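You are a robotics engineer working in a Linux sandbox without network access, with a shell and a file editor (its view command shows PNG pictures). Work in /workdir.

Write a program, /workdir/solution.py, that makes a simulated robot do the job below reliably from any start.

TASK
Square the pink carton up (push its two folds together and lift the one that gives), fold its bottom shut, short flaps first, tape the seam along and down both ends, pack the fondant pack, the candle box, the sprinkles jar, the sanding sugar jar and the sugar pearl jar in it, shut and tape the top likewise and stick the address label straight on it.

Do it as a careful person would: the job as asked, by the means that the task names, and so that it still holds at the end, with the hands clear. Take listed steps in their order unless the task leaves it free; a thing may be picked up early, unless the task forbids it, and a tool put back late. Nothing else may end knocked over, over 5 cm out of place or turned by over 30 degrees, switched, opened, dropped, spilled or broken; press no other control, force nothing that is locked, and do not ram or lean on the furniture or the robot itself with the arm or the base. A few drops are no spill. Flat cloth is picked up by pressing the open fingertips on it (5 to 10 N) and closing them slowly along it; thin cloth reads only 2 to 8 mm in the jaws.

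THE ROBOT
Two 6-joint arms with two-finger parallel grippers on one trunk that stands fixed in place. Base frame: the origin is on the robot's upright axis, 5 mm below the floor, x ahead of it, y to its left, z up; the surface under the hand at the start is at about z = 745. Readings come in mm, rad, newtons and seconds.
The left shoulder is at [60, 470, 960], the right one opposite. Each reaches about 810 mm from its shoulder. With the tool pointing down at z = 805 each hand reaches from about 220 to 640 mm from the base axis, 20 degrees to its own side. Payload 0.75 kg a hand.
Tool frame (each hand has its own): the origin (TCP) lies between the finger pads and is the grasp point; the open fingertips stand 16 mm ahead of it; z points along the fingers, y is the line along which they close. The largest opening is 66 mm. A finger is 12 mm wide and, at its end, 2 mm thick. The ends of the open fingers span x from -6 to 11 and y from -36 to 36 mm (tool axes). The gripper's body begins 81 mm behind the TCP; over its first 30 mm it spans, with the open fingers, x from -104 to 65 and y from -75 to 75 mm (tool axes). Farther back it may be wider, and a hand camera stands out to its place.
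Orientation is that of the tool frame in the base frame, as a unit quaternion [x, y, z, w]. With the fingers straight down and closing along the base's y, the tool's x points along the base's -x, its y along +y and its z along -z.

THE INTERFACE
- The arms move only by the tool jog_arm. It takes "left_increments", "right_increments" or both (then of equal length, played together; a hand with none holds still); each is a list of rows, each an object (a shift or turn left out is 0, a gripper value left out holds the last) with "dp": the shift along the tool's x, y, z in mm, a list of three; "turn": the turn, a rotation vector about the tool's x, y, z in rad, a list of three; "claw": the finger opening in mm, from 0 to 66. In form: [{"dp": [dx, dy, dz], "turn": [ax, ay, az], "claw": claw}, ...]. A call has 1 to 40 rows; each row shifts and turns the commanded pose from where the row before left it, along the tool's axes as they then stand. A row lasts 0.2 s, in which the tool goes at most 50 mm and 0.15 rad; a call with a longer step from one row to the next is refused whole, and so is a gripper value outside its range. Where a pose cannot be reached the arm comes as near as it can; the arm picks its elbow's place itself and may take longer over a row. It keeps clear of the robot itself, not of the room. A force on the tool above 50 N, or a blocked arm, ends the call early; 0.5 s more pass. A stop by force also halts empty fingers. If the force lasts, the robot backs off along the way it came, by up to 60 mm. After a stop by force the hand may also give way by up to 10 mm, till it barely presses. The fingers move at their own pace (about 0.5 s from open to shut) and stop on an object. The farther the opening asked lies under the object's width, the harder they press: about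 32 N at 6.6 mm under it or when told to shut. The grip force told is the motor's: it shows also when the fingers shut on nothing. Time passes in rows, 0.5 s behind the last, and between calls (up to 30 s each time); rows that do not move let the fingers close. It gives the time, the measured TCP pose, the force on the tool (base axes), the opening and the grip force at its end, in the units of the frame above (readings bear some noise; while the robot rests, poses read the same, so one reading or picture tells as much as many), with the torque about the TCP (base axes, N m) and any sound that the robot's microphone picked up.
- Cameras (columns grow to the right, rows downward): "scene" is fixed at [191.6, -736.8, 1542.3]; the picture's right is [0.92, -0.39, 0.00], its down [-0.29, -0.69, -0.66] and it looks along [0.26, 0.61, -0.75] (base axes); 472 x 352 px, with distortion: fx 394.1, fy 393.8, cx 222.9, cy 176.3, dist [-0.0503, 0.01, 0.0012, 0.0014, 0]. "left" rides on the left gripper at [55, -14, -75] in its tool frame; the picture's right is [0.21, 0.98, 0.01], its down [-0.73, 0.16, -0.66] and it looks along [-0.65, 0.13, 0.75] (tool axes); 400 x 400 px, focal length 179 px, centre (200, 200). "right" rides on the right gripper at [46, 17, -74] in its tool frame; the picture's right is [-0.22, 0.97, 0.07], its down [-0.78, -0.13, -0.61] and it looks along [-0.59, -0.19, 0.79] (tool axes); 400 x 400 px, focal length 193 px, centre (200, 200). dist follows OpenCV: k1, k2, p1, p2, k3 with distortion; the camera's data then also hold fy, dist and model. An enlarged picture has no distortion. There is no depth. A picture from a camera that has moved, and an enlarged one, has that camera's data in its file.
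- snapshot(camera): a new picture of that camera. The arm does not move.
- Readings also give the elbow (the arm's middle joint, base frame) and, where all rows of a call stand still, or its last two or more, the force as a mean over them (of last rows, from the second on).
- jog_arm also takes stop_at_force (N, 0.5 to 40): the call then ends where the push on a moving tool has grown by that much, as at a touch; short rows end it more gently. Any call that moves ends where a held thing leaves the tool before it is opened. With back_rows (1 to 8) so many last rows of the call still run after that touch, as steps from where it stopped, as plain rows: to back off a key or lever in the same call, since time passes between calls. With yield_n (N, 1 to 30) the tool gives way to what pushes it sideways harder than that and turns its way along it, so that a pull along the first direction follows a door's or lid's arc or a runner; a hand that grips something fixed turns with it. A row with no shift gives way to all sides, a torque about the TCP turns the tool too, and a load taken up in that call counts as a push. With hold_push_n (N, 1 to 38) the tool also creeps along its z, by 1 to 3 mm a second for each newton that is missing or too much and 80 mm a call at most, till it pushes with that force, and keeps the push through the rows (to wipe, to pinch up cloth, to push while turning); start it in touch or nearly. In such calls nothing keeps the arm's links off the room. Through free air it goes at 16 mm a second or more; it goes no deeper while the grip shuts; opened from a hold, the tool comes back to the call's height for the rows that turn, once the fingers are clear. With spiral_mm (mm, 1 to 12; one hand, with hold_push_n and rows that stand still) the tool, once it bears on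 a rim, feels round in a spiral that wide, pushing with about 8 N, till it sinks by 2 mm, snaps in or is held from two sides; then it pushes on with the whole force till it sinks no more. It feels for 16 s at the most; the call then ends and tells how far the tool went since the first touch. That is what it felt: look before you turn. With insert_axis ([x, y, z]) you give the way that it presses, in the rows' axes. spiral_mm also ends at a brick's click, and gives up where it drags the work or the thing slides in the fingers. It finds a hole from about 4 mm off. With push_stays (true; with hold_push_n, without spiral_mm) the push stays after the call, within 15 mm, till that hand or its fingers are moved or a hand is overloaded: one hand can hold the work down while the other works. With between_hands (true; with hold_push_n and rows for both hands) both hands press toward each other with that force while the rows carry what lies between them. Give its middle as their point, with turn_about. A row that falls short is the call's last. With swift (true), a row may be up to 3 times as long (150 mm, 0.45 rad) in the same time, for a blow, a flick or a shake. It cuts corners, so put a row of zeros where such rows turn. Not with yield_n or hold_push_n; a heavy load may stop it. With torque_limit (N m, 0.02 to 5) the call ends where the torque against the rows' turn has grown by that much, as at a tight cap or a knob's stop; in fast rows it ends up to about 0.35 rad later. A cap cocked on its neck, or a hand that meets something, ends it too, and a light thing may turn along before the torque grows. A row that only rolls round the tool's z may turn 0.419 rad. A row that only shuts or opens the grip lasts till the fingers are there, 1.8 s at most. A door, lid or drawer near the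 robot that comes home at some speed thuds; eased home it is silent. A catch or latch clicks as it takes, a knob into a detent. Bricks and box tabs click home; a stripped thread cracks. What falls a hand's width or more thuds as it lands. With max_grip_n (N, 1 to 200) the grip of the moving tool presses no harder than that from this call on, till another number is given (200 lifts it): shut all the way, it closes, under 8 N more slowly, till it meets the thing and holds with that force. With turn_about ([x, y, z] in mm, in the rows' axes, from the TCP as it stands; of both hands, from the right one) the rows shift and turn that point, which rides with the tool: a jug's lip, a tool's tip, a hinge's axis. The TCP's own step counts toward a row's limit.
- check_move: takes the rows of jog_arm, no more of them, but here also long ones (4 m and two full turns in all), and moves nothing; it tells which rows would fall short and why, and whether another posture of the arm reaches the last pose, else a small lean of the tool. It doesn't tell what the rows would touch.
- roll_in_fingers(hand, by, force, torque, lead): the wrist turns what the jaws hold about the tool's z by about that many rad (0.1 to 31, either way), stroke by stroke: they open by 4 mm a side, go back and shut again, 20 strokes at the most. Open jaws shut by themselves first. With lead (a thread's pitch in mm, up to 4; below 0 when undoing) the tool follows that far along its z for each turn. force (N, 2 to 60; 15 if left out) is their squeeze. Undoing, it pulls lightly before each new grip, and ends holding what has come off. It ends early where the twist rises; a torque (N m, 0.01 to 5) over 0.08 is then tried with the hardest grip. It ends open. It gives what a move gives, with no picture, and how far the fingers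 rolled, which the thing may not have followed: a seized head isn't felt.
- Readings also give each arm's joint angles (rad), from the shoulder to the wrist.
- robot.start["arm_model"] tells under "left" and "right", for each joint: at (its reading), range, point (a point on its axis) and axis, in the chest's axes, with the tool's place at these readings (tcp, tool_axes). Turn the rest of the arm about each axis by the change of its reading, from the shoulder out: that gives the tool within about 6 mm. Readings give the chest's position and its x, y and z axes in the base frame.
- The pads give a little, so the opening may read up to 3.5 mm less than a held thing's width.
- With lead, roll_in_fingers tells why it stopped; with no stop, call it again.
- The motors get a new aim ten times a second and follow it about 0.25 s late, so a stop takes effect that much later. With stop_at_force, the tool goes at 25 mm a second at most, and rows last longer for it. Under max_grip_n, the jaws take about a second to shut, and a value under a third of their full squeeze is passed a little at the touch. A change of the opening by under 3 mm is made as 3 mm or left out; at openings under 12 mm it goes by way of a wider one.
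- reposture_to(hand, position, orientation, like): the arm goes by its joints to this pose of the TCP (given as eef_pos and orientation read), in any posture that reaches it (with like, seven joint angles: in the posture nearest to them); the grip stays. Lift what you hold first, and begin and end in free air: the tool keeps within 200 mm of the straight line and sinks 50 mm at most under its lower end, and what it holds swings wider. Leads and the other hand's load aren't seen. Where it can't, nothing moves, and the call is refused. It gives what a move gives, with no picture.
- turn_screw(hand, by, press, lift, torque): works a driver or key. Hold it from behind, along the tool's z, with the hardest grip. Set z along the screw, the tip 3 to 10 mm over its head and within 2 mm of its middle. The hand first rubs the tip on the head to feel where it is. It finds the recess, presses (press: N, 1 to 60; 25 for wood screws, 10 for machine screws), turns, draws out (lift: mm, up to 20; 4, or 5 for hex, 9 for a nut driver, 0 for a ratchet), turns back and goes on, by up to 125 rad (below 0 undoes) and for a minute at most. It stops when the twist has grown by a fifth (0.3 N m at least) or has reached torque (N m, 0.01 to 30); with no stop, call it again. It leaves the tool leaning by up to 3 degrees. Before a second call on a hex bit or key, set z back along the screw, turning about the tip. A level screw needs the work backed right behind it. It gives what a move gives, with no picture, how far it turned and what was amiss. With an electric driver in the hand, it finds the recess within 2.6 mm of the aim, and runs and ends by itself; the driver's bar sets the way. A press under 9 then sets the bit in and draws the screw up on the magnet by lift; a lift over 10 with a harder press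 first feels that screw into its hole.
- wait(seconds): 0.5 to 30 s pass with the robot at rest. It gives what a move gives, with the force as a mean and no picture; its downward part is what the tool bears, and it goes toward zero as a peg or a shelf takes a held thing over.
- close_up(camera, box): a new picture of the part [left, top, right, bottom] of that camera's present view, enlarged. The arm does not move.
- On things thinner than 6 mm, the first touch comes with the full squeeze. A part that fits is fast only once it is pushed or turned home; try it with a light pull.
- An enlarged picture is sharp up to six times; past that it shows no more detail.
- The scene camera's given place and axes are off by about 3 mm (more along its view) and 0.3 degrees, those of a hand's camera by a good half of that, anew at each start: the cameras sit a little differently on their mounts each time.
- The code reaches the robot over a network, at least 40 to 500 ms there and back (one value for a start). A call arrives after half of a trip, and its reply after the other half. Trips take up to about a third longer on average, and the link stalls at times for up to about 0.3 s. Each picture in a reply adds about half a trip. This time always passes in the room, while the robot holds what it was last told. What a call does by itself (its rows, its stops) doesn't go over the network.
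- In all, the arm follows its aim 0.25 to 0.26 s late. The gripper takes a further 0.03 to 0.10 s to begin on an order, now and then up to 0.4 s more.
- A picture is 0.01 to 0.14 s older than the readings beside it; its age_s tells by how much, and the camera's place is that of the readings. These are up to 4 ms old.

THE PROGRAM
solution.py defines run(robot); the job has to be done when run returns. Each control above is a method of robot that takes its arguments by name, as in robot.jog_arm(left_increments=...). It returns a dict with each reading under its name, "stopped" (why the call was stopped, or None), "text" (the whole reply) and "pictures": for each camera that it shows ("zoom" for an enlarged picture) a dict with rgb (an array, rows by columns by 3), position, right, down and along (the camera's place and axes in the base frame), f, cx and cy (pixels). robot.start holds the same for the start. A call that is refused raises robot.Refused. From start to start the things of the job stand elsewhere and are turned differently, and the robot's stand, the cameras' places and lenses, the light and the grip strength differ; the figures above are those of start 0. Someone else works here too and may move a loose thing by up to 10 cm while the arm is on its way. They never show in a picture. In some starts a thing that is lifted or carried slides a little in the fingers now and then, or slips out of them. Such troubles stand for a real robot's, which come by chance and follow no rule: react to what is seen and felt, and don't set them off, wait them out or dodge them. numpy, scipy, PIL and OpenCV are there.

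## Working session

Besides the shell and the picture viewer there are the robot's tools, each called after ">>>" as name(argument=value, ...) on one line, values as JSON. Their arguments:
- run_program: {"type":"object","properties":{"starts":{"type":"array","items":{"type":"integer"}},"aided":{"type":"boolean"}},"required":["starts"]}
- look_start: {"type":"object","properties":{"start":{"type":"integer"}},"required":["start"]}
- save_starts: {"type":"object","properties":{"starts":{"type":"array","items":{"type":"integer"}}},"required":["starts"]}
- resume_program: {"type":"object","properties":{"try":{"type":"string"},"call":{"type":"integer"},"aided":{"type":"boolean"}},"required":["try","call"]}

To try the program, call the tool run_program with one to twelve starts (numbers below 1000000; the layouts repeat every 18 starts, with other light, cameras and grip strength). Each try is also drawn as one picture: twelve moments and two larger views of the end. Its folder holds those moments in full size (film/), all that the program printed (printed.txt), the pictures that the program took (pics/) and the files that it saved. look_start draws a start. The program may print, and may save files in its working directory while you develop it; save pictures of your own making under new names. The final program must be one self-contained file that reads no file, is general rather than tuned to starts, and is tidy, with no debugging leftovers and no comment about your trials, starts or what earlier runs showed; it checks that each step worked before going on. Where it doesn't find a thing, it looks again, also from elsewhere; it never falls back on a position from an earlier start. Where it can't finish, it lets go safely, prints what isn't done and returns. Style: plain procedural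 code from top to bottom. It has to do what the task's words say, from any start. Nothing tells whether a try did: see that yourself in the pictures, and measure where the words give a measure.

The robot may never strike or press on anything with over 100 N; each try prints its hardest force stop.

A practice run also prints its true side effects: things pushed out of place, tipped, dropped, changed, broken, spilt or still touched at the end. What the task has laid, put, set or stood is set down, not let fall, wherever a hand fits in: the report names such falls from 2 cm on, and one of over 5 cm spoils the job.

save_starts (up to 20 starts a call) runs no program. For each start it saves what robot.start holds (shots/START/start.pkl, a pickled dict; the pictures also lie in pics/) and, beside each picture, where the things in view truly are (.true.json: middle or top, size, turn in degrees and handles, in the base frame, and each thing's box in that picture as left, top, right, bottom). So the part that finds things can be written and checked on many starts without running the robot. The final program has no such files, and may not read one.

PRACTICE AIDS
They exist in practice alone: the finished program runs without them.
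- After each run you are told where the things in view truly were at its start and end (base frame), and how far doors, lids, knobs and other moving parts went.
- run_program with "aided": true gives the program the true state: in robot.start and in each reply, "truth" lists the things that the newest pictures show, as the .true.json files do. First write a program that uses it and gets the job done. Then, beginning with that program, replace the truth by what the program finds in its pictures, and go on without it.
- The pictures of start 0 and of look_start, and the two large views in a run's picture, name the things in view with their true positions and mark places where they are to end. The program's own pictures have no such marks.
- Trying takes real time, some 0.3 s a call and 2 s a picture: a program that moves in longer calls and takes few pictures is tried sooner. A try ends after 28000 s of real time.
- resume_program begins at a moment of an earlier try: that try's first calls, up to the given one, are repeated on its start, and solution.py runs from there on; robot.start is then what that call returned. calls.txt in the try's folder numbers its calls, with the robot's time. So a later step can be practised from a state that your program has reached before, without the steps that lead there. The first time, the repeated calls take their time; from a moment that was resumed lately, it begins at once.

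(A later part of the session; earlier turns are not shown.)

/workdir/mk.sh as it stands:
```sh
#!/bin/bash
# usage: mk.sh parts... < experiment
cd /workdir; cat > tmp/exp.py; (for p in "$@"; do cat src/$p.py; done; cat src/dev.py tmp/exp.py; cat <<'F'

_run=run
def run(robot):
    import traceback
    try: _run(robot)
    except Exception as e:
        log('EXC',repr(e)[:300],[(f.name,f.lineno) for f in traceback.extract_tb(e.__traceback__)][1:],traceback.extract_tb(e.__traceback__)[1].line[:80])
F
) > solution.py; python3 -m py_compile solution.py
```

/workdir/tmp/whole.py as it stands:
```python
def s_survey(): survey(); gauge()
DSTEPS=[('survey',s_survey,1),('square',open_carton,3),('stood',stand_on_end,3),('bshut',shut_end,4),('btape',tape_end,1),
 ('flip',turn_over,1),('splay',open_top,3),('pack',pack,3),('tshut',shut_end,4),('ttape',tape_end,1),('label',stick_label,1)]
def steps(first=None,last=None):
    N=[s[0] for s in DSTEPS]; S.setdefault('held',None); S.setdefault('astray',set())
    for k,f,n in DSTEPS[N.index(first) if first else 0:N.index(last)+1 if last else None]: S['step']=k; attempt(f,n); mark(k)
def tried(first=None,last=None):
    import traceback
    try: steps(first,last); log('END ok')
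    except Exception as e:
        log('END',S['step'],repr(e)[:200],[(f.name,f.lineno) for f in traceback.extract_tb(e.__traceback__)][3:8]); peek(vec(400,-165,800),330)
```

```bash
cd /workdir && cp tmp/sol_next.py solution.py; for d in runs/18[56]_*; do echo "== $d"; grep -h -E "END|EXC|RETRY|thud|refused|force|TRUE|stop|tape" $d/log.txt | cut -c1-150; done
```

```text
== runs/185_start174
[217]  TRUE bbf=-1 fbf=0 lbf=0 rbf=-0 ftf=2 bw=104 lw=76 rw=76 carton:[ 325 -254  869] y-79 t90
[224]  TRUE bbf=-1 fbf=-1 lbf=0 rbf=-0 ltf=0 bw=104 lw=76 rw=76 carton:[ 395 -212  869] y-14 t90
[224]  TRUE bbf=-1 fbf=-1 lbf=0 rbf=-0 ltf=0 bw=104 lw=76 rw=76 carton:[ 395 -212  869] y-14 t90
[231]  TRUE bbf=-1 fbf=-1 lbf=0 rbf=-0 ftf=2 bw=104 lw=76 rw=76 carton:[ 375 -236  869] y-14 t90
  [236] stopped in row 8 (right hand): the held thing left the tool; the commanded pose is now the measured one
[250]  TRUE bbf=-3 fbf=-1 lbf=42 rbf=92 ftf=-4 ltf=0 bw=92 lw=88 carton:[ 400 -207  868] y-21 t90
[250]  TRUE bbf=-3 fbf=-1 lbf=42 rbf=92 ftf=-4 ltf=0 bw=92 lw=88 carton:[ 400 -207  868] y-21 t90
RETRY shut_end Failed('the short flaps did not stay under the long ones') fold_left_flap
[260]  TRUE bbf=-3 fbf=-0 lbf=42 rbf=92 btf=1 ltf=0 bw=93 lw=87 carton:[ 394 -220  869] y-21 t90
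[267]  TRUE bbf=-3 fbf=-0 lbf=42 rbf=92 btf=1 ftf=1 bw=93 lw=87 carton:[ 391 -240  869] y-15 t90
[285]  TRUE bbf=-1 fbf=90 lbf=91 rbf=92 ftf=0 ltf=0 bw=93 lw=87 carton:[ 400 -238  869] y-9 t90
[292]  TRUE bbf=90 fbf=53 lbf=90 rbf=92 btf=2 ltf=0 bw=93 lw=87 carton:[ 400 -239  869] y-9 t90
[297]  TRUE bbf=90 fbf=90 lbf=90 rbf=92 btf=2 ftf=1 ltf=0 bw=93 lw=87 carton:[ 400 -239  869] y-9 t90
[305]  TRUE bbf=90 fbf=90 lbf=90 rbf=92 ftf=1 ltf=0 bw=93 lw=87 carton:[ 400 -239  869] y-9 t90
[357]  TRUE bbf=90 fbf=90 lbf=90 rbf=92 btf=2 ltf=0 bw=92 lw=88 carton:[ 400 -239  869] y-9 t90
tape [1.0, 1.0, 1.0, 1.0]
MARK btape call 362 t 673.4 16:54:07
END ok
== runs/186_start192
[221]  TRUE bbf=-1 fbf=0 lbf=0 rbf=0 ftf=1 bw=102 lw=78 rw=78 carton:[ 322 -234  869] y-88 t90
[228]  TRUE bbf=-1 fbf=-1 lbf=0 rbf=0 ltf=0 bw=104 lw=76 rw=76 carton:[ 404 -201  869] y-16 t90
[228]  TRUE bbf=-1 fbf=-1 lbf=0 rbf=0 ltf=0 bw=104 lw=76 rw=76 carton:[ 404 -201  869] y-16 t90
[236]  TRUE bbf=-1 fbf=-1 lbf=0 rbf=0 ftf=2 bw=105 lw=75 rw=75 carton:[ 371 -234  869] y-16 t90
  [241] stopped in row 9 (right hand): the held thing left the tool; the commanded pose is now the measured one
  [250] stopped in row 8 (right hand): the force on the tool passed its limit at 50 N (the readings are from after the stop); the commanded pose is no
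RETRY shut_end Stopped('a hand was stopped in row 8 (right hand): the force on the tool passed its limit at 50 N (the readings are from after the stop
[261]  TRUE bbf=-11 fbf=-2 lbf=-1 btf=0 ftf=-1 ltf=-1 bw=103 lw=77 carton:[359 -21 950] y11 t90
[261]  TRUE bbf=-11 fbf=-2 lbf=-1 btf=0 ftf=-1 ltf=-1 bw=103 lw=77 carton:[359 -21 950] y11 t90
RETRY shut_end Failed('the carton does not stand as it should') fold_far_flap erect set_carton see_carton locate_carton
[272]  TRUE bbf=-16 fbf=-1 lbf=-3 rbf=29 btf=-3 ftf=-1 ltf=-1 rtf=-0 bw=101 lw=79 rw=79 carton:[369   1 921] y15 t80
[272]  TRUE bbf=-16 fbf=-1 lbf=-3 rbf=29 btf=-3 ftf=-1 ltf=-1 rtf=-0 bw=101 lw=79 rw=79 carton:[369   1 921] y15 t80
RETRY shut_end Failed('the carton does not stand as it should') fold_far_flap erect set_carton see_carton locate_carton
[283]  TRUE bbf=-11 fbf=-1 lbf=-2 rbf=29 btf=-1 ftf=-1 ltf=-1 bw=101 lw=79 rw=79 carton:[360 -10 932] y15 t85
[283]  TRUE bbf=-11 fbf=-1 lbf=-2 rbf=29 btf=-1 ftf=-1 ltf=-1 bw=101 lw=79 rw=79 carton:[360 -10 932] y15 t85
RETRY shut_end Failed('the carton does not stand as it should') fold_far_flap erect set_carton see_carton locate_carton
END bshut Failed('the carton does not stand as it should') [('shut_end', 1587), ('fold_far_flap', 1473), ('erect', 1454), ('set_carton', 1398), ('see_
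```

```bash
cd /workdir && for d in runs/1[5-8]*_start*; do [ -f $d/log.txt ] && grep -B1 "MARK square" $d/log.txt | head -1 | sed -E 's/.*\] ([0-9]+) in.*/\1/' | tr '\n' ' '; done; echo; for d in runs/184_*; do grep -E "\] (100|135) |^push" $d/log.txt | cut -c1-230; done; for d in runs/183_start17[1235]; do grep -E "\] (100|135) " $d/log.txt | cut -c1-230; done; cat mont.py | head -30
```

```text
85 88 88 81 88 90 87 89 82 88 89 87 88 87 87 87 90 89 90 89 90 90 90 90 90 87 79 78 
push 12 353
[141] 100 t=200.4 | l p[352 -82 749] e[-5  0 -3] F[0 3 4] M[-16  -3   4] w0.0 | r p[ 383 -258  914] e[ 2 -2  5] F[-10 -15  15] M[-5 -1 -2] w66.0
[144] 135 t=208.0 | l p[342  41 940] e[ 0  7 -2] F[ 6 -7 -2] M[ 0 -1  0] w0.0 | r p[ 374 -210  870] e[-1  1  7] F[-12 -12  29] M[9 4 3] w65.1
push 18 331
[192] 100 t=307.7 | l p[338 -45 751] e[-5  0 -2] F[-2  9  5] M[-14  -2   4] w0.0 | r p[ 372 -219  914] e[ 1 -2  4] F[ -7 -15  11] M[-3  0 -2] w66.0
[195] 135 t=316.0 | l p[324  75 941] e[ 0  3 -2] F[ 5 -7 -2] M[-1 -1  1] w0.0 | r p[ 358 -144  877] e[-6 28 13] F[ 0 11 21] M[-5 -1  2] w63.2
push 12 354
[196] 100 t=245.8 | l p[357 -81 749] e[-13  -1  -3] F[-3 11  7] M[-18  -1   5] w0.0 | r p[ 375 -259  913] e[ 3 -3  5] F[-11 -17  14] M[-5  0 -1] w66.0
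[199] 135 t=253.6 | l p[362  43 940] e[-6  5 -3] F[ 7 -6 -3] M[-1  1 -1] w0.0 | r p[ 371 -182  876] e[-1 27 13] F[ 0 10 22] M[-6  1  2] w63.2
[107] 100 t=187.4 | l p[390   9 748] e[-2 -2 -1] F[0 6 7] M[-14  -2   3] w0.0 | r p[ 433 -162  910] e[ 4 -4  4] F[-10 -18   8] M[-6 -1 -1] w65.9
[110] 135 t=195.6 | l p[366 131 937] e[-2  3 -1] F[ 7 -5 -3] M[ 0 -1  0] w0.0 | r p[ 413 -104  866] e[-7 10  7] F[-9 -6 21] M[-7  2  0] w65.4
[129] 100 t=251.0 | l p[399 -86 755] e[-1 -1 -1] F[6 1 3] M[-7  2  2] w0.0 | r p[ 382 -258  910] e[-1  1 -2] F[ -5 -10   1] M[-3  1  2] w66.1
[132] 135 t=259.4 | l p[409  36 941] e[-2  2 -5] F[ 9 -9 -2] M[ 0 -1  0] w0.0 | r p[ 390 -219  873] e[ 3 -6  6] F[ -9 -11  26] M[6 3 2] w64.7
[110] 100 t=176.9 | l p[353 -82 746] e[-3  0 -2] F[1 0 3] M[-7 -1  2] w0.0 | r p[ 390 -252  905] e[3 2 1] F[-2 -9  1] M[-2  1  1] w66.0
[113] 135 t=184.4 | l p[335  38 936] e[ 0  4 -1] F[ 5 -7 -3] M[ 0 -1  0] w0.0 | r p[ 385 -214  865] e[ 6 -5  7] F[ -9 -12  25] M[6 4 2] w64.9
[94] 100 t=187.5 | l p[ 354 -127  744] e[-4 -3 -3] F[ 4 -2 -5] M[-7  0  0] w0.0 | r p[ 395 -296  902] e[ 2  0 -1] F[ -4 -10   0] M[-1  1  1] w66.0
[97] 135 t=196.1 | l p[334  -8 931] e[-1  0 -5] F[ 6 -8 -3] M[ 0 -1  0] w0.0 | r p[ 388 -257  863] e[ 5 -6  7] F[ -7 -10  27] M[6 4 2] w65.3
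import sys
from PIL import Image, ImageDraw
# usage: mont.py out cols scale files...
out,cols,sc=sys.argv[1],int(sys.argv[2]),float(sys.argv[3]); fs=sys.argv[4:]
ims=[Image.open(f).convert('RGB') for f in fs]
ims=[i.resize((int(i.width*sc),int(i.height*sc)),Image.LANCZOS) for i in ims]
w=max(i.width for i in ims);h=max(i.height for i in ims)
W=Image.new('RGB',(w*min(cols,len(ims)),h*((len(ims)+cols-1)//cols)))
for k,i in enumerate(ims):
    ImageDraw.Draw(i).text((2,2),fs[k].split('/')[-1][:-4],fill=(0,255,0))
    W.paste(i,(w*(k%cols),h*(k//cols)))
W.save(out)
```

```bash
cd /workdir && cat src/open.py
```

```text
# ---------------------------------------------------------------- squaring the carton up

def flat_block(x, y, yaw, margin):
    return block((x, y, S["table"]), spin(UP, yaw), (370 + 2 * margin, 251 + 2 * margin, 200))


def at_left_fold(flat, s, z, pitch=50, ahead=0, down=0):
    """The left fingertips at s along the carton, counted from the middle of its lower long wall."""
    a = heading(flat[2])
    R = aim(slant(a, pitch), x=np.cross(a, UP))
    return way(vec(*flat[:2], S["table"] + z) + (s - 75) * a - TIP * R[:, 2], R, 0, ahead * a - down * UP)


def at_right_fold(flat, s, z, pitch=81, back=0, down=0, finger=-1):
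    """The right hand's leading fingertip at s along the carton; `finger` tells which fingertip bears the push."""
    a = heading(flat[2])
    R, push = aim(slant(-a, pitch), x=np.cross(a, UP)), -back * a - down * UP
    return way(vec(*flat[:2], S["table"] + z) + (s - 75) * a - R @ vec(0, -34, TIP), R, 66,
               np.r_[push, np.cross(R @ vec(0, finger * 0.034, 0.016), push)])


def fold_zones(flat):
    """The room that the hands need at the two folds."""
    Q, middle = spin(UP, flat[2]), vec(*flat[:2], S["table"])
    return [block(middle + Q @ vec(-260, 0, 50), Q, (170, 76, 100)), block(middle + Q @ vec(-290, 70, 110), Q, (100, 110, 100)),
            block(middle + Q @ vec(200, 0, 50), Q, (60, 50, 100))]


def slide_path(goal, bulge):
    change = np.r_[goal[:2] - S["flat"][:2], wrap(goal[2] - S["flat"][2])]
    return [S["flat"] + t * change + np.sin(np.pi * t) * np.r_[bulge, 0] for t in np.linspace(0, 1, 9)]


def left_fold_in_reach(flat):
    return reaches("left", at_left_fold(flat, -130, 120), at_left_fold(flat, -100, 0), at_left_fold(flat, -100, 0, 41))


def tools_outline():
    return np.vstack([footprint(S["things"][name]) for name in ("gun", "handle", "roller", "label")])


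def lies_well(flat):
    """Whether the flat carton can be squared up where it lies."""
    return ((np.abs(flat - (S["work"][0], -240, -89)) < (42, 90, 17)).all() and left_fold_in_reach(flat)
            and gaps(tools_outline(), [flat_block(*flat, 0)] + fold_zones(flat)).min() > 8)


def best_slide(goals):
    """Of the places for the flat carton the one with most room, and the way to it."""
    tools, goods, ways = tools_outline(), [footprint(S["things"][name]) for name in GRIP_FORCE], []
    for goal in filter(left_fold_in_reach, goals):
        for bulge in vec((0, 0), (0, -50), (-50, 0), (50, 0), (0, 50), (-40, -40), (0, -100)):
            path = slide_path(goal, bulge)
            zones = [flat_block(*place, 0) for place in path[2:]] + fold_zones(goal)
            room = min(gaps(tools, zones).min(), gaps(np.vstack([footprint(zone) for zone in zones[:7]]), [S["things"]["leaflet"]]).min())
            merit = (4 * min(room, 15) - 10 * sum(gaps(ring, zones).min() < 5 for ring in goods) - 0.05 * np.linalg.norm(bulge)
                     - 0.3 * max(4 * abs(path[-1][2] - path[0][2]) - np.linalg.norm(np.diff(path, axis=0)[:, :2], axis=1).sum(), 0) ** 0.9
                     - np.abs(goal - (S["work"][0] + 10, -270, -85)) @ (0.2, 0.05, 0.3))
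            ways.append((merit, path))
    log('slide', np.round(max(ways, key=lambda w: w[0])[0]), np.array(max(ways, key=lambda w: w[0])[1][::4]).round().tolist())
    return max(ways, key=lambda w: w[0])[1]


def slide(path):
    """Draw the flat carton along a path, with the right hand's fingertips pressed on it. Tells whether they jammed."""
    def on_carton(x, y, yaw):
        return way(vec(x, y, S["table"] + 11 + TIP) + 33 * heading(yaw), aim(-UP, x=heading(yaw)), 66, -9 * UP)

    ways = [on_carton(*place) for place in path + [path[-1] + (0, 0, np.clip(path[-1][2] - path[0][2], -2, 2))]]
    drags = [0.45 * step / (np.linalg.norm(step) + 0.5) for step in np.gradient([point["p"] for point in ways], axis=0)]
    travel(right=[onto("right", raised(ways[0], 110), *ways), raised(ways[0], 20)])
    move(right=[raised(ways[0], 0), ways[0]], speed=50)
    jammed = press_on("right", [pushing(point, 12 * (drag - UP)) for point, drag in zip(ways, drags[:1] + drags)],
                      speed=45, turn=0.05, hold_push_n=9)
    rep('slid', 'right')
    move(right=[way(aimed("right")[0] + up * UP) for up in (0, 0, 110)], speed=70)
    restate("right")
    stand_back(["right"])
    return jammed


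def amiss(flat, goal):
    return np.linalg.norm(np.r_[flat[:2] - goal[:2], 2.3 * wrap(flat[2] - goal[2])])


def pushed(flat, spot, step):
    """The flat carton's place when a fingertip at that spot of its edge has gone a step on."""
    arm = spot - vec(*flat[:2], spot[2])
    turn = np.cross(arm, step)[2] / (92 ** 2 + arm @ arm)
    return np.r_[(spot + step - about(2, turn) @ arm)[:2], flat[2] + np.degrees(turn)]


def nudges(goal):
    """Pushes at the flat carton's edges, first those that take it nearest to the goal: the spot, a step, the carton's path."""
    Q, tools, found = spin(UP, S["flat"][2]), tools_outline(), []
    edges = ([(vec(s, 126 * side, 0), -90 * side) for s, side in lattice((-150, 150, 7), (-1, 1, 2))]
             + [(vec(186 * side, t, 0), 90 + 90 * side) for t, side in lattice((-90, 90, 5), (-1, 1, 2))])

    def cost(flat):
        room = min(gaps(tools, [flat_block(*flat, 0)]).min(), gaps(footprint(flat_block(*flat, 0))[:24], [S["things"]["leaflet"]]).min())
        return amiss(flat, goal) + 4 * max(10 - room, 0)

    for spot, inward in edges:
        for skew in (-25, 0, 25):
            start, step, path = vec(*S["flat"][:2], S["table"] + 1) + Q @ spot, 10 * Q @ heading(inward + skew), [S["flat"]]
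            while len(path) < 13 and abs(skew + path[0][2] - path[-1][2]) < 35:
                path.append(pushed(path[-1], start + (len(path) - 1) * step, step))
                if cost(path[-1]) > cost(path[-2]):
                    del path[-1]
                    break
            found.append((start, step, path))
    return sorted(found, key=lambda nudge: cost(nudge[2][-1]))


def best_nudge(goal):
    """The best push at an edge that a hand has room for: the hand, its way points and the carton's path."""
    fixed = [thing for name, thing in S["things"].items() if name not in GRIP_FORCE] + BODY + S.setdefault("barred", [])
    for start, step, path in nudges(goal):
        for hand in HANDS[::-1]:
            for roll, lean in lattice((0, 270, 4), (0, 0.5, 2)):
                R = aim(lean * unit(vec(start[0] - 60, start[1] - 470 * SIDE[hand], 0)) - UP, x=spin(UP, roll) @ step)
                ways = [way(start + k * step + up * UP - TIP * R[:, 2], R, 0) for k, up in
                        ((-2.2, 130), (-2.2, 12), (-2, 0), (len(path) - 1, 0), (len(path) - 2.5, 8), (len(path) - 2.5, 130))]
                if min(gaps(hand_points(w["p"], R, 0), fixed).min() for w in ways) > 10 and reaches(hand, *ways):
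                    return hand, ways, path
    raise Failed("no edge of the flat carton is in reach")


def nudge(hand, ways):
    """Push the flat carton by an edge. A spot that the hand fails to get to stays barred."""
    S["barred"].append(block(ways[2]["p"], np.eye(3), (90, 90, 40), True))
    travel(**{hand: [onto(hand, *ways), ways[1]]})
    travel(**{hand: ways[2]}, speed=30)
    S["barred"].pop()
    press_on(hand, ways[3:4] * 2, speed=40)
    rep('nudged', hand)
    move(**{hand: ways[4:]}, speed=80)
    stand_back([hand])


def lay_out():
    """Slide the flat carton to where both hands reach its folds, and take the goods out of the way.

    Where the fingertips skid or jam on the carton, it is pushed along by its edges."""
    goal = best_slide(lattice((S["work"][0] - 30, S["work"][0] + 30, 4), (-320, -160, 9), (-103, -79, 4)))[-1]
    stand = [block(S["work"] + 30 * heading(S["yaw"]), spin(UP, S["yaw"]), (440, 230, 200)),
             block(S["work"], np.eye(3), (290, 290, 200), True)]
    for attempt in range(14):
        goal = S["flat"] if attempt and lies_well(S["flat"]) else goal
        hand, ways, path = best_nudge(goal) if S.get("skids") and amiss(S["flat"], goal) > 12 else ("right", [], best_slide([goal]))
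        planned, S["carton blocks"] = S["flat"], [dict(flat_block(*S["flat"], 0), size=vec(370, 251, 24))]
        clear([flat_block(*place, 3 + 9 * bool(ways)) for place in path[2:]] + fold_zones(goal) + stand
              + [block(w["p"], np.eye(3), (100, 100, 200), True) for w in ways[2:3]])
        see_flat_carton()
        before = amiss(S["flat"], goal)
        if before < max(16, 2.5 * attempt):
            S["carton blocks"] = []
            return
        if amiss(S["flat"], planned) < 15:
            jammed = nudge(hand, ways) if ways else slide([place + (S["flat"] - planned) * (1 - k / 8) for k, place in enumerate(path)])
            S["flat"] = path[-1]
            log('goal', goal, 'meant', path[-1])
            see_flat_carton()
            S["skids"] = S.get("skids") or jammed or amiss(S["flat"], goal) > 0.6 * before
    raise Failed("the flat carton could not be slid into reach")


def square_up(corner, height):
    """Push the two folds together, lift the one that gives, and bend it well over so that it stays square.

    The carton stands open by `corner` degrees at first; a flat one's edge is met `height` over the table."""
    flat = S["flat"]

    def fold(angle, push=0, pitch=81, down=0, s=0, z=0):
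        c, h = 150 * heading(angle)[:2]
        line = push * unit((220 + c, h))
        return at_right_fold(flat, 110 + c + s, h + z - 1, pitch, line[0], line[1] + down, 1 if down else -1)

    def stop(pitch, push=7):
        return at_left_fold(flat, -110, 1, pitch, push, 3)

    travel(left=[onto("left", at_left_fold(flat, -130, 120)), at_left_fold(flat, -130, 20)],
           right=[onto("right", fold(corner, s=30, z=120 - corner)), fold(corner, s=30, z=17)])
    move(left=[at_left_fold(flat, -118, 12), at_left_fold(flat, -116, 1, 50, 0, 2), at_left_fold(flat, -116, 1, 50, 2, 2)], speed=30)
    if corner:
        move(right=[fold(corner, s=20, z=-4), fold(corner, 3)], speed=30)
    else:
        corner = lift_fold(height)
    move(left=[stop(pitch) for pitch in (48, 47, 45, 42, 41)], right=[fold(angle, 6) for angle in np.linspace(corner, 100, 5)], speed=50)
    rep('100'); peek(vec(*flat[:2], 800), 240)
    move(right=fold(100, 3, 90, 16, 0, -3), speed=60)
    move(left=[at_left_fold(flat, -112, 3, 41), at_left_fold(flat, -122, 25, 42),
               at_left_fold(flat, -145, 100, 42), at_left_fold(flat, -230, 190, 45)], speed=80)
    move(right=[fold(angle, 0, 90, 14, angle - 100, -3) for angle in (110, 120, 133, 133)], speed=40)
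    rep('135'); peek(vec(*flat[:2], 800), 240)
    S["robot"].wait(seconds=2)
    move(right=[fold(angle, 0, 90, 0, 33) for angle in (133, 120, 105, 90)] + [fold(90, 0, 90, 0, 55, 50)], speed=50)
    stand_back()


def lift_fold(height):
    """Squeeze the flat carton ever harder while its right fold is raised, till it gives. Gives how far it is open then."""
    flat = S["flat"]
    for s in (280, 274, 268):
        travel(right=at_right_fold(flat, s, height), speed=30)
    move(right=at_right_fold(flat, 254, height, 81, 2), speed=30)
    log('at', (pose('right')[0] + pose('right')[1] @ vec(0, -34, TIP))[2] - S['table'])
    for push, tilt in ((5, 1.5), (6, 4), (8, 7), (10, 10), (12, 13), (15, 16), (18, 19)):
        c, h = heading(tilt)[:2]
        move(left=[at_left_fold(flat, -116, 1, 50, min(push, 9), 3)] * 2,
             right=[at_right_fold(flat, 370 * c - 115, 370 * h + height - 6.5, 81, push * c, push * h)] * 2, speed=40)
        p, R = pose("right")
        span = np.linalg.norm(p + R @ vec(0, -34, TIP) - vec(*flat[:2], S["table"] + 3) + 190 * heading(flat[2]))
        if span < 361:
            break
    log('push', push, round(span)); peek(vec(*flat[:2], 780), 240)
    return max(40, 2.5 * tilt)


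def open_carton():
    corner = 0
    stand_back()
    for height in (7.8, 5.8, 9.3, 7.8, 4.5):
        if not corner:
            lay_out()
        try:
            square_up(corner, height)
        except Stopped:
            retreat()
        x, y, yaw = S["flat"]
        for corner, back in ((90, 40), (60, 70), (30, 75)):
            S["lying"], found = match_carton(lying_faces, np.r_[(x, y) - back * heading(yaw)[:2], yaw, corner], (12, 12, 5, 12))
            if found:
                break
        corner = S["lying"][3] if found and S["lying"][3] > 12 else 0
        if abs(corner - 90) < 14:
            return
        if corner:
            S["flat"] = S["lying"][:3] + 75 * heading(S["lying"][2])
        else:
            see_flat_carton()
    raise Failed("the carton could not be squared up")


def stand_on_end():
    S["lying"], found = match_carton(lying_faces, S["lying"], (12, 12, 5, 12))
    if found:
        tip_up(*S["lying"])
    if "height" not in S:
        raise Failed("the squared carton is not to be seen")
    see_carton()


def tip_up(x, y, yaw, corner):
    """Take the squared carton by the upper one of its near flaps and tip it up onto its far ones.

    Its foot is drawn to the work place while it hangs: once it bears the hand, it would not slide that way."""
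    a, b = heading(yaw), heading(yaw + 90)
    edge, grip = vec(x, y, S["table"] + 3) + 125.5 * b, 151.5 * UP + (150 * heading(corner)[0] - 20) * a - 242.5 * b
    draw = (S["work"] - (5, 65, 0) - edge - 76 * b) * (1, 1, 0)
    ways = [way(edge + spin(a, -t) @ grip + draw * min(t / 52, 1) + np.interp(t, (10, 55, 65, 90), (0, 1, 1, 0)) * (10 * UP - 25 * b),
                spin(a, -max(t, 28)) @ aim(b, x=a)) for t in range(0, 91, 10)]
    before = way(ways[0]["p"] - 50 * ways[0]["R"][:, 2], ways[0]["R"], 50)
    travel(right=[onto("right", raised(before, 60), before, *ways), before])
    move(right=[ways[0], way(claw=0), way()], speed=60)
    S.update(height=175.5, standing=np.r_[(edge + 76 * b + draw)[:2], yaw], folds=np.zeros(4))
    move(right=ways + [way()], speed=80)
    rep('tipped', 'right'); peek(S["work"] + 90 * UP, 260); log('meant', S["standing"])
    move(right=[way(claw=40), way(), raised(ways[-1], 70)], speed=80)
    stand_back(["right"])
```

```bash
cd /workdir && cat all.sh && ls src && wc -l src/* && cat ed.py && ls runs | tail -20
```

```text
#!/bin/bash
(cat /workdir/tmp/whole.py; cat) | /workdir/mk.sh base room see survey things carton goods flaps open tape flip label run
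base.py
base_old.py
carton.py
dev.py
dev0.py
flaps.py
flip.py
goods.py
label.py
open.py
room.py
run.py
see.py
survey.py
tape.py
things.py
   390 src/base.py
   198 src/base_old.py
   105 src/carton.py
   191 src/dev.py
    19 src/dev0.py
   258 src/flaps.py
    34 src/flip.py
   304 src/goods.py
    78 src/label.py
   272 src/open.py
    62 src/room.py
    57 src/run.py
   165 src/see.py
    87 src/survey.py
   281 src/tape.py
   241 src/things.py
  2742 total
def sub(f,*pairs):
    p=f'/workdir/src/{f}.py' if '.' not in f else '/workdir/'+f; s=open(p).read()
    for a,b in zip(pairs[::2],pairs[1::2]):
        if a not in s: print('MISSING in',f,':',a[:70])
        s=s.replace(a,b)
    open(p,'w').write(s)
def redo(f,name,text):
    import re
    p=f'/workdir/src/{f}.py'; s=open(p).read(); m=re.search(r'^def '+name+r'\(.*?(?=^\n\n\S|\Z)',s,re.S|re.M)
    open(p,'w').write(s[:m.start()]+text.strip('\n')+'\n'+s[m.end():] if text else s[:m.start()].rstrip('\n')+'\n'+s[m.end():])
182_start179
182_start185
182_start203
183_start167
183_start171
183_start172
183_start173
183_start174
183_start175
183_start176
183_start177
183_start178
183_start179
183_start185
183_start203
184_start156
184_start174
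184_start192
185_start174
186_start192
```

```bash
cd /workdir && cat src/base.py src/run.py
```

```text
import re

import cv2
import numpy as np
from scipy.spatial.transform import Rotation

HANDS = ("left", "right")
SIDE = {"left": 1.0, "right": -1.0}
UP = np.array([0.0, 0.0, 1.0])
TIP = 16.0              # the fingertips stand this far ahead of the TCP

S = {}                  # what is known so far: the robot, its last reading, the commanded poses, the things


class Failed(Exception):
    """A step did not work and could not be put right."""


class Stopped(Failed):
    """The robot ended a move early."""


# ---------------------------------------------------------------- geometry

def vec(*v):
    return np.array(v, float)


def unit(v):
    return np.asarray(v, float) / np.linalg.norm(v)


def heading(deg):
    return vec(np.cos(np.radians(deg)), np.sin(np.radians(deg)), 0)


def bearing(v):
    return np.degrees(np.arctan2(v[1], v[0]))


def wrap(deg, period=360.0):
    return (deg + period / 2) % period - period / 2


def spin(axis, deg):
    return Rotation.from_rotvec(unit(axis) * np.radians(deg)).as_matrix()


def rotvec(R):
    return Rotation.from_matrix(R).as_rotvec()


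def rotmat(v):
    return Rotation.from_rotvec(v).as_matrix()


def aim(z, y=None, x=None):
    """Tool axes with the fingers along z, and the tool's y or x as near as can be to the one given."""
    z = unit(z)
    y = unit(np.cross(z, x)) if y is None else unit(y - z * np.dot(y, z))
    return np.column_stack([np.cross(y, z), y, z])


# ---------------------------------------------------------------- the arms

UPPER_ARM, FOREARM, HAND = 305.85, 300.0, 199.7
ELBOW_SET = np.arctan2(59.55, 300.0)
LOW = vec(-3.054, -1.815, 0.035, -3.054, -1.832, -3.054)
HIGH = vec(3.054, 1.221, 3.106, 3.054, 2.199, 3.054)
STIFFNESS = vec(50, 230, 230, 65, 45, 10)       # of the joints, N m for each radian
FRICTION = vec(4, 12, 12, 4, 3, 8) / 1000       # so many radians a joint stays behind its motor's aim
SAG = vec(15, 30, 35, 60, 60, 60) / 1000        # and at most so many it gives way under the weight
LONGEST_LEAD = 75.0     # the robot drops a command that lies farther than this from the tool
STATE = ("aim", "lead", "push", "sense")
MIRROR = np.diag([1.0, -1.0, 1.0])
TOOL_AT_ZERO = np.array([[0.0, 0, 1], [0, 1, 0], [-1, 0, 0]])


def about(i, rad):
    c, s = np.cos(rad), np.sin(rad)
    R = np.eye(3)
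    j, k = (i + 1) % 3, (i + 2) % 3
    R[j, j], R[j, k], R[k, j], R[k, k] = c, -s, s, c
    return R


def arm_points(hand, q):
    """Elbow, wrist, TCP and tool axes at the six joint angles q."""
    R = about(2, q[0]) @ about(1, q[1])
    elbow = vec(60, -470, 960) + R @ vec(59.55, 0, 300)
    R = R @ about(1, q[2] - np.pi / 2)
    wrist = elbow + FOREARM * R[:, 0]
    R = R @ about(0, q[3]) @ about(1, q[4]) @ about(0, q[5])
    M = MIRROR if hand == "left" else np.eye(3)
    return *(np.array([elbow, wrist, wrist + HAND * R[:, 0]]) @ M + S["base"][hand]), M @ R @ TOOL_AT_ZERO @ M


def joints_for(hand, p, R, near):
    """The joint angles nearest to `near` for a pose, whatever their range; None beyond the arm's length."""
    p = p - S["base"][hand]
    if hand == "left":
        p, R = MIRROR @ p, MIRROR @ R @ MIRROR
    w = p - HAND * R[:, 2] - vec(60, -470, 960)
    out, far = np.hypot(w[0], w[1]), np.linalg.norm(w)
    if not 120 < far < UPPER_ARM + FOREARM - 1:
        return None
    lift = np.arccos((UPPER_ARM ** 2 + far ** 2 - FOREARM ** 2) / (2 * UPPER_ARM * far))
    bend = np.arccos((far ** 2 - UPPER_ARM ** 2 - FOREARM ** 2) / (2 * UPPER_ARM * FOREARM))
    q = [np.arctan2(w[1], w[0]), np.arctan2(out, w[2]) - lift - ELBOW_SET, bend + ELBOW_SET]
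    W = (about(2, q[0]) @ about(1, q[1] + q[2] - np.pi / 2)).T @ R @ TOOL_AT_ZERO.T
    ways = []
    for s in (1, -1):
        way = vec(*q, np.arctan2(s * W[1, 0], -s * W[2, 0]), s * np.arccos(np.clip(W[0, 0], -1, 1)),
                  np.arctan2(s * W[0, 1], s * W[0, 2]))
        ways.append(near + wrap(way - near, 2 * np.pi))
    return min(ways, key=lambda way: np.abs(way - near).sum())


def joint_room(q):
    return -1.0 if q is None else min((q - LOW).min(), (HIGH - q).min())


def jacobian(hand, q):
    """Metres and radians at the TCP for each radian of each joint."""
    p, R = arm_points(hand, q)[2:]
    columns = []
    for nudge in 1e-5 * np.eye(6):
        p1, R1 = arm_points(hand, q + nudge)[2:]
        columns.append(np.r_[(p1 - p) / 1000, rotvec(R1 @ R.T)] / 1e-5)
    return np.column_stack(columns)


def read_pose(hand):
    r = S["reading"]
    return r[hand + "_eef_pos"] + S["base"][hand], Rotation.from_quat(r[hand + "_orientation"]).as_matrix()


def joints(hand):
    """The true joint angles: those read, put right by the offsets found in the calibration."""
    q = np.delete(np.array(S["reading"][hand + "_joint angles"], float), 2)
    finer = joints_for(hand, *read_pose(hand), q)
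    return (q if finer is None or np.abs(finer - q).max() > 0.03 else finer) + S["offset"][hand]


def pose(hand):
    return arm_points(hand, joints(hand))[2:]


def moment(hand):
    return np.array(S["reading"][hand + "_moment"], float)


def opening(hand):
    return S["reading"][hand + "_gripper_width"]


def aimed(hand):
    return arm_points(hand, S["aim"][hand])[2:]


def way(p=None, R=None, claw=None, push=None, q=None):
    """A way point: reached along a line, or with all joints turning evenly if they are given.

    `push` is the force that the hand is to press with there, with or without a torque about the TCP."""
    return dict(p=p, R=R, claw=claw, push=None if push is None else np.r_[push, 0, 0, 0][:6], q=q)


def within_reach(hand, p, R):
    """A pose, drawn in if it lies just beyond the stretched arm, and steeper if the left gripper comes near the platform."""
    for _ in range(12):
        if hand == "right" or p[0] > 400 or R[0, 2] < 0.4 or gaps(p + GRIPPER @ R.T, [PLATFORM]).min() > 14:
            break
        tip, R = p + TIP * R[:, 2], spin(vec(0, 1, 0), 1) @ R
        p = tip - TIP * R[:, 2]
    wrist = p - HAND * R[:, 2] - vec(60, 470 * SIDE[hand], 960) - S["base"][hand]
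    return p - np.clip(np.linalg.norm(wrist) - 600, 0, 25) * unit(wrist), R


def lowest(hand, q):
    return hand_points(*arm_points(hand, q)[2:], 66)[:, 2].min()


def leg(hand, q0, point, speed, turn, rows=None):
    """The joint angles from q0 to a way point, one row apart; on a way by the joints the hand is kept from dipping."""
    p0, R0 = arm_points(hand, q0)[2:]
    if point["q"] is not None:
        change = point["q"] - q0
        rates = [jacobian(hand, q0 + t * change) @ change for t in np.linspace(0, 1, 5)]
        need = max(max(np.linalg.norm(r[:3]) * 5000 / speed, np.linalg.norm(r[3:]) / turn) for r in rates)
        rows = rows or int(max(need, np.abs(change).max() / 0.2)) + 1
        steps, floor = [q0 + change * k / rows for k in range(1, rows + 1)], min(lowest(hand, q0), lowest(hand, point["q"]))
        for q in steps:
            p = arm_points(hand, q)[2]
            q[1] -= max(floor - 3 - lowest(hand, q), 0) / np.hypot(p[0] - 60, p[1] - 470 * SIDE[hand])
        return steps
    shift = np.zeros(3) if point["p"] is None else point["p"] - p0
    twist = np.zeros(3) if point["R"] is None else rotvec(R0.T @ point["R"])
    rows = rows or int(max(np.linalg.norm(shift) * 5 / speed, np.linalg.norm(twist) / turn)) + 1
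    out = [q0]
    for k in range(1, rows + 1):
        out.append(joints_for(hand, *within_reach(hand, p0 + shift * k / rows, R0 @ rotmat(twist * k / rows)), out[-1]))
        if joint_room(out[-1]) < 0:
            raise Failed(f"the {hand} arm does not reach {np.round(p0 + shift * k / rows)}")
    return out[1:]


def ordered(hand, q, lead):
    """The pose to command so that the motors aim `lead` beyond the true joint angles q."""
    return arm_points(hand, np.clip(q + lead - S["offset"][hand], LOW + 0.01, HIGH - 0.01))[2:]


def lead_for(hand, q, push):
    """How far the motors must aim beyond the joint angles q for the hand to press with that force and torque."""
    J = jacobian(hand, q)
    lead = J.T @ push / STIFFNESS
    return lead / max(1.0, 1000 * np.linalg.norm(J[:3] @ lead) / (0.7 * LONGEST_LEAD))


def strain(hand):
    return np.linalg.norm(S["command"][hand][0] - read_pose(hand)[0])


def state_of(hand):
    return np.array([S[key][hand] for key in STATE])


def plan_rows(paths, speed, turn):
    """For each hand its rows, the hands in time with each other.

    A row holds the joint angles, the motors' lead, the part of it that is a push, the way that each joint last
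    turned (its friction acts against that), and the opening."""
    plan = {hand: [(state_of(hand), None)] for hand in paths}
    for i in range(max(len(path) for path in paths.values())):
        points = {hand: path[min(i, len(path) - 1)] for hand, path in paths.items()}
        rows = max(len(leg(hand, plan[hand][-1][0][0], point, speed, turn)) for hand, point in points.items())
        for hand, point in points.items():
            q0, _, push0, sense = plan[hand][-1][0]
            steps = leg(hand, q0, point, speed, turn, rows)
            push1 = 0 if point["push"] is None else lead_for(hand, steps[-1], point["push"])
            for k, (before, q) in enumerate(zip([q0] + steps, steps)):
                sense = np.clip(sense + (q - before) / 0.003, -1, 1)
                push = push0 + (push1 - push0) * (k + 1) / rows
                plan[hand].append((np.array([q, S["trim"][hand] + FRICTION * sense + push, push, sense]), point["claw"]))
    return {hand: rows[1:] for hand, rows in plan.items()}


def short_rows(plan):
    """The same plan, with rows that are too long for the robot split up."""
    fine, last = {hand: [] for hand in plan}, {hand: state_of(hand) for hand in plan}
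    for rows in zip(*plan.values()):
        parts = 1
        for hand, (state, _) in zip(plan, rows):
            (p0, R0), (p1, R1) = ordered(hand, *last[hand][:2]), ordered(hand, *state[:2])
            parts = max(parts, 1 + int(max(np.linalg.norm(p1 - p0) / 45, np.linalg.norm(rotvec(R0.T @ R1)) / 0.135,
                                           np.abs(state[0] - last[hand][0]).max() / 0.25)))
        for hand, (state, claw) in zip(plan, rows):
            fine[hand] += [(last[hand] + (state - last[hand]) * (k + 1) / parts, claw) for k in range(parts)]
            last[hand] = state
    return fine


def play(plan, options):
    """Send planned rows to the robot. Gives why they were stopped, or None, and the commanded poses on the way."""
    orders, passed = {}, {}
    for hand, rows in plan.items():
        passed[hand] = [S["command"][hand]] + [ordered(hand, *state[:2]) for state, _ in rows]
        orders[hand + "_increments"] = [
            {"dp": (R0.T @ (p1 - p0)).tolist(), "turn": rotvec(R0.T @ R1).tolist(),
             **({} if claw is None else {"claw": float(claw)})}
            for (p0, R0), (p1, R1), (_, claw) in zip(passed[hand], passed[hand][1:], rows)]
    S["reading"] = S["robot"].jog_arm(**orders, **options)
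    S["heard"] += S["reading"].get("heard") or ""
    short = [float(mm) for mm in re.findall(r"short by ([\d.]+) mm", S["reading"]["text"])]
    S["astray"].update(plan if short else ())
    off = max(np.linalg.norm(pose(hand)[0] - arm_points(hand, rows[-1][0][0])[2]) for hand, rows in plan.items())
    return S["reading"]["stopped"] or ("out of reach" if min(sum(short), off) > 15 else None), passed


def move(left=None, right=None, speed=150, turn=0.12, **options):
    """Take the hands through way points. The move goes on when something that lay between the fingers leaves them."""
    paths = {hand: [path] if isinstance(path, dict) else path for hand, path in zip(HANDS, (left, right)) if path}
    plan, restarts, S["heard"] = plan_rows(paths, speed, turn), 0, ""
    while any(plan.values()):
        plan = short_rows(plan)
        part = {hand: rows[:40] for hand, rows in plan.items()}
        stopped, passed = play(part, options)
        if S["held"] and S["held"][0] == "gun" and opening("right") < 8:
            stopped, S["held"], S["gun fell"] = "left without the tape gun", None, True
        if stopped and "left the tool" in stopped and restarts < 12:
            restarts += 1
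            row = re.search(r"row (\d+)", stopped)
            count = len(next(iter(plan.values())))
            done = min(int(row[1]) if row else 40, 40, count - 1)
            plan = {hand: plan.get(hand, [(state_of(hand), None)] * count)[done:] for hand in HANDS}
            for hand in HANDS:
                take_stock(hand)
        elif stopped:
            for hand in part if "row's line" in stopped else HANDS:
                take_stock(hand, passed[hand] if "row's line" in stopped else None)
            raise Stopped("a hand was " + stopped)
        else:
            for hand, rows in part.items():
                S["command"][hand] = passed[hand][-1]
                for key, value in zip(STATE, rows[-1][0]):
                    S[key][hand] = value
            plan = {hand: rows[40:] for hand, rows in plan.items()}
            for hand in HANDS if max(map(strain, HANDS)) > LONGEST_LEAD else ():
                take_stock(hand)


def press_on(hand, path, **options):
    """A move that may well be stopped by what the hand meets. Tells whether it was."""
    try:
        move(**{hand: path}, **options)
    except Stopped:
        restate(hand)
        return True
    return False


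def travel(left=None, right=None, speed=200, turn=0.12):
    """Move through free air, and learn from where the hands come to rest how much the joints sag there."""
    move(left, right, speed, turn)
    for hand, path in zip(HANDS, (left, right)):
        behind = np.abs(S["aim"][hand] + S["lead"][hand] - joints(hand))
        if path and (hand in S["astray"] or (behind > SAG + vec(0, 0.025, 0, 0, 0, 0)).any()):
            restate(hand)
        if path:
            short = S["aim"][hand] - joints(hand)
            S["trim"][hand] = np.clip(S["trim"][hand] + 0.8 * short, -SAG, SAG)
            S["aim"][hand], S["lead"][hand] = joints(hand), S["lead"][hand] + short


def restate(hand):
    """Give the robot the commanded pose outright: rows only add to it, and it is changed unasked near the robot."""
    p, R = S["command"][hand]
    before = S["aim"][hand] + S["lead"][hand] - joints(hand) #dev
    try:
        S["reading"] = S["robot"].reposture_to(hand=hand, position=(p - S["base"][hand]).tolist(),
                                               orientation=Rotation.from_matrix(R).as_quat().tolist(),
                                               like=list(S["reading"][hand + "_joint angles"]))
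        S["astray"].discard(hand)
    except S["robot"].Refused as e:
        log('refused', e)
    log(f"[{S['robot'].n}] restate", hand, (1000 * before).astype(int), (1000 * (S["aim"][hand] + S["lead"][hand] - joints(hand))).astype(int))


def take_stock(hand, line=None):
    """Note where a stop has left the commanded pose: on the rows' line as far as the tool got, or else at the tool."""
    p, R = read_pose(hand)
    places = [] if line else [(p, R)]
    for (p0, R0), (p1, R1) in zip(line, line[1:]) if line else []:
        t = np.clip(np.dot(p - p0, p1 - p0) / max(np.dot(p1 - p0, p1 - p0), 1e-9), 0, 1)
        places.append((p0 + t * (p1 - p0), R0 @ rotmat(t * rotvec(R0.T @ R1))))
    S["command"][hand] = min(places, key=lambda place: np.linalg.norm(place[0] - p))
    q = joints_for(hand, *S["command"][hand], joints(hand) - S["offset"][hand])
    S["aim"][hand] = joints(hand)
    S["lead"][hand] = np.zeros(6) if q is None else q + S["offset"][hand] - joints(hand)
    S["push"][hand], S["sense"][hand] = np.zeros(6), np.zeros(6)


def course(hand, *path):
    """The joint angles all along a path, begun with the wrist bent its usual way."""
    steps = [joints_for(hand, *within_reach(hand, path[0]["p"], path[0]["R"]), vec(0, 0, 1.5, 0, 1.5, 0))]
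    if steps[0] is not None and steps[0][4] < 0:
        steps[0] = wrap(steps[0] * vec(1, 1, 1, 1, -1, 1) + np.pi * vec(0, 0, 0, 1, 0, 1), 2 * np.pi)
    if joint_room(steps[0]) < 0:
        raise Failed(f"the {hand} arm does not reach {np.round(path[0]['p'])}")
    for point in path[1:]:
        steps += leg(hand, steps[-1], point, 150, 0.12)
    return np.array(steps)


def posture(hand, *path):
    return course(hand, *path)[0]


def onto(hand, *path):
    """A way point that takes the arm by its joints to the beginning of a path."""
    return way(q=posture(hand, *path), claw=path[0]["claw"])


def begin(robot, reading):
    S.clear()
    S.update(robot=robot, reading=reading, held=None, astray=set(), command={}, base={hand: np.zeros(3) for hand in HANDS})
    for key in STATE + ("trim", "offset"):
        S[key] = {hand: np.zeros(6) for hand in HANDS}
    for hand in HANDS:
        take_stock(hand)
        restate(hand)


# ---------------------------------------------------------------- the job

def retreat():
    """Ease off, set down what is held where it was taken from, and draw both hands back."""
    name, holder, p, R = S["held"] or (None,) * 4
    for hand in HANDS:
        take_stock(hand)
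        restate(hand)
    for hand in HANDS:
        here, axes = aimed(hand)
        claw = None if hand == holder else min(opening(hand) + 30, 66)
        back = here + 10 * UP - (0 if hand == holder else 20) * axes[:, 2]
        try:
            move(**{hand: [way(claw=claw), way(back), aloft(hand, back, axes, 280 + 150 * (hand == holder and name == "gun"))]}, speed=80)
        except Failed:
            restate(hand)
    stand_back([hand for hand in HANDS if hand != holder])
    if S.pop("gun fell", False):
        recover_gun()
    elif name == "gun":
        return_gun()
    elif name:
        put(holder, name, [p], R, 240)
    stand_back()


def attempt(step, tries):
    """Do a step, anew after a mishap."""
    for left in reversed(range(tries)):
        try:
            return step()
        except Exception as why:
            log('RETRY', step.__name__, repr(why)[:200], where(why)); peek(vec(400, -165, 800), 330)
            if "work" in S:
                retreat()
            if not left:
                raise


# Each step, and how often it may be tried.
STEPS = (("finding the things", survey, 1), ("squaring the carton up", open_carton, 3), ("standing it on end", stand_on_end, 3),
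         ("folding its bottom", shut_end, 4), ("taping its bottom", tape_end, 1), ("turning it over", turn_over, 1),
         ("opening its top", open_top, 3), ("packing the goods", pack, 3), ("folding its top", shut_end, 4),
         ("taping its top", tape_end, 1), ("sticking the label on", stick_label, 1))


def run(robot):
    S.update(robot=robot, reading=robot.start)
    for i, (_, step, tries) in enumerate(STEPS):
        try:
            attempt(step, tries)
        except Exception as why:
            print(f"Stopped: {why}. Not done: {', '.join(name for name, _, _ in STEPS[i:])}.")
            return
    print("The carton is packed, taped and labelled.")
```

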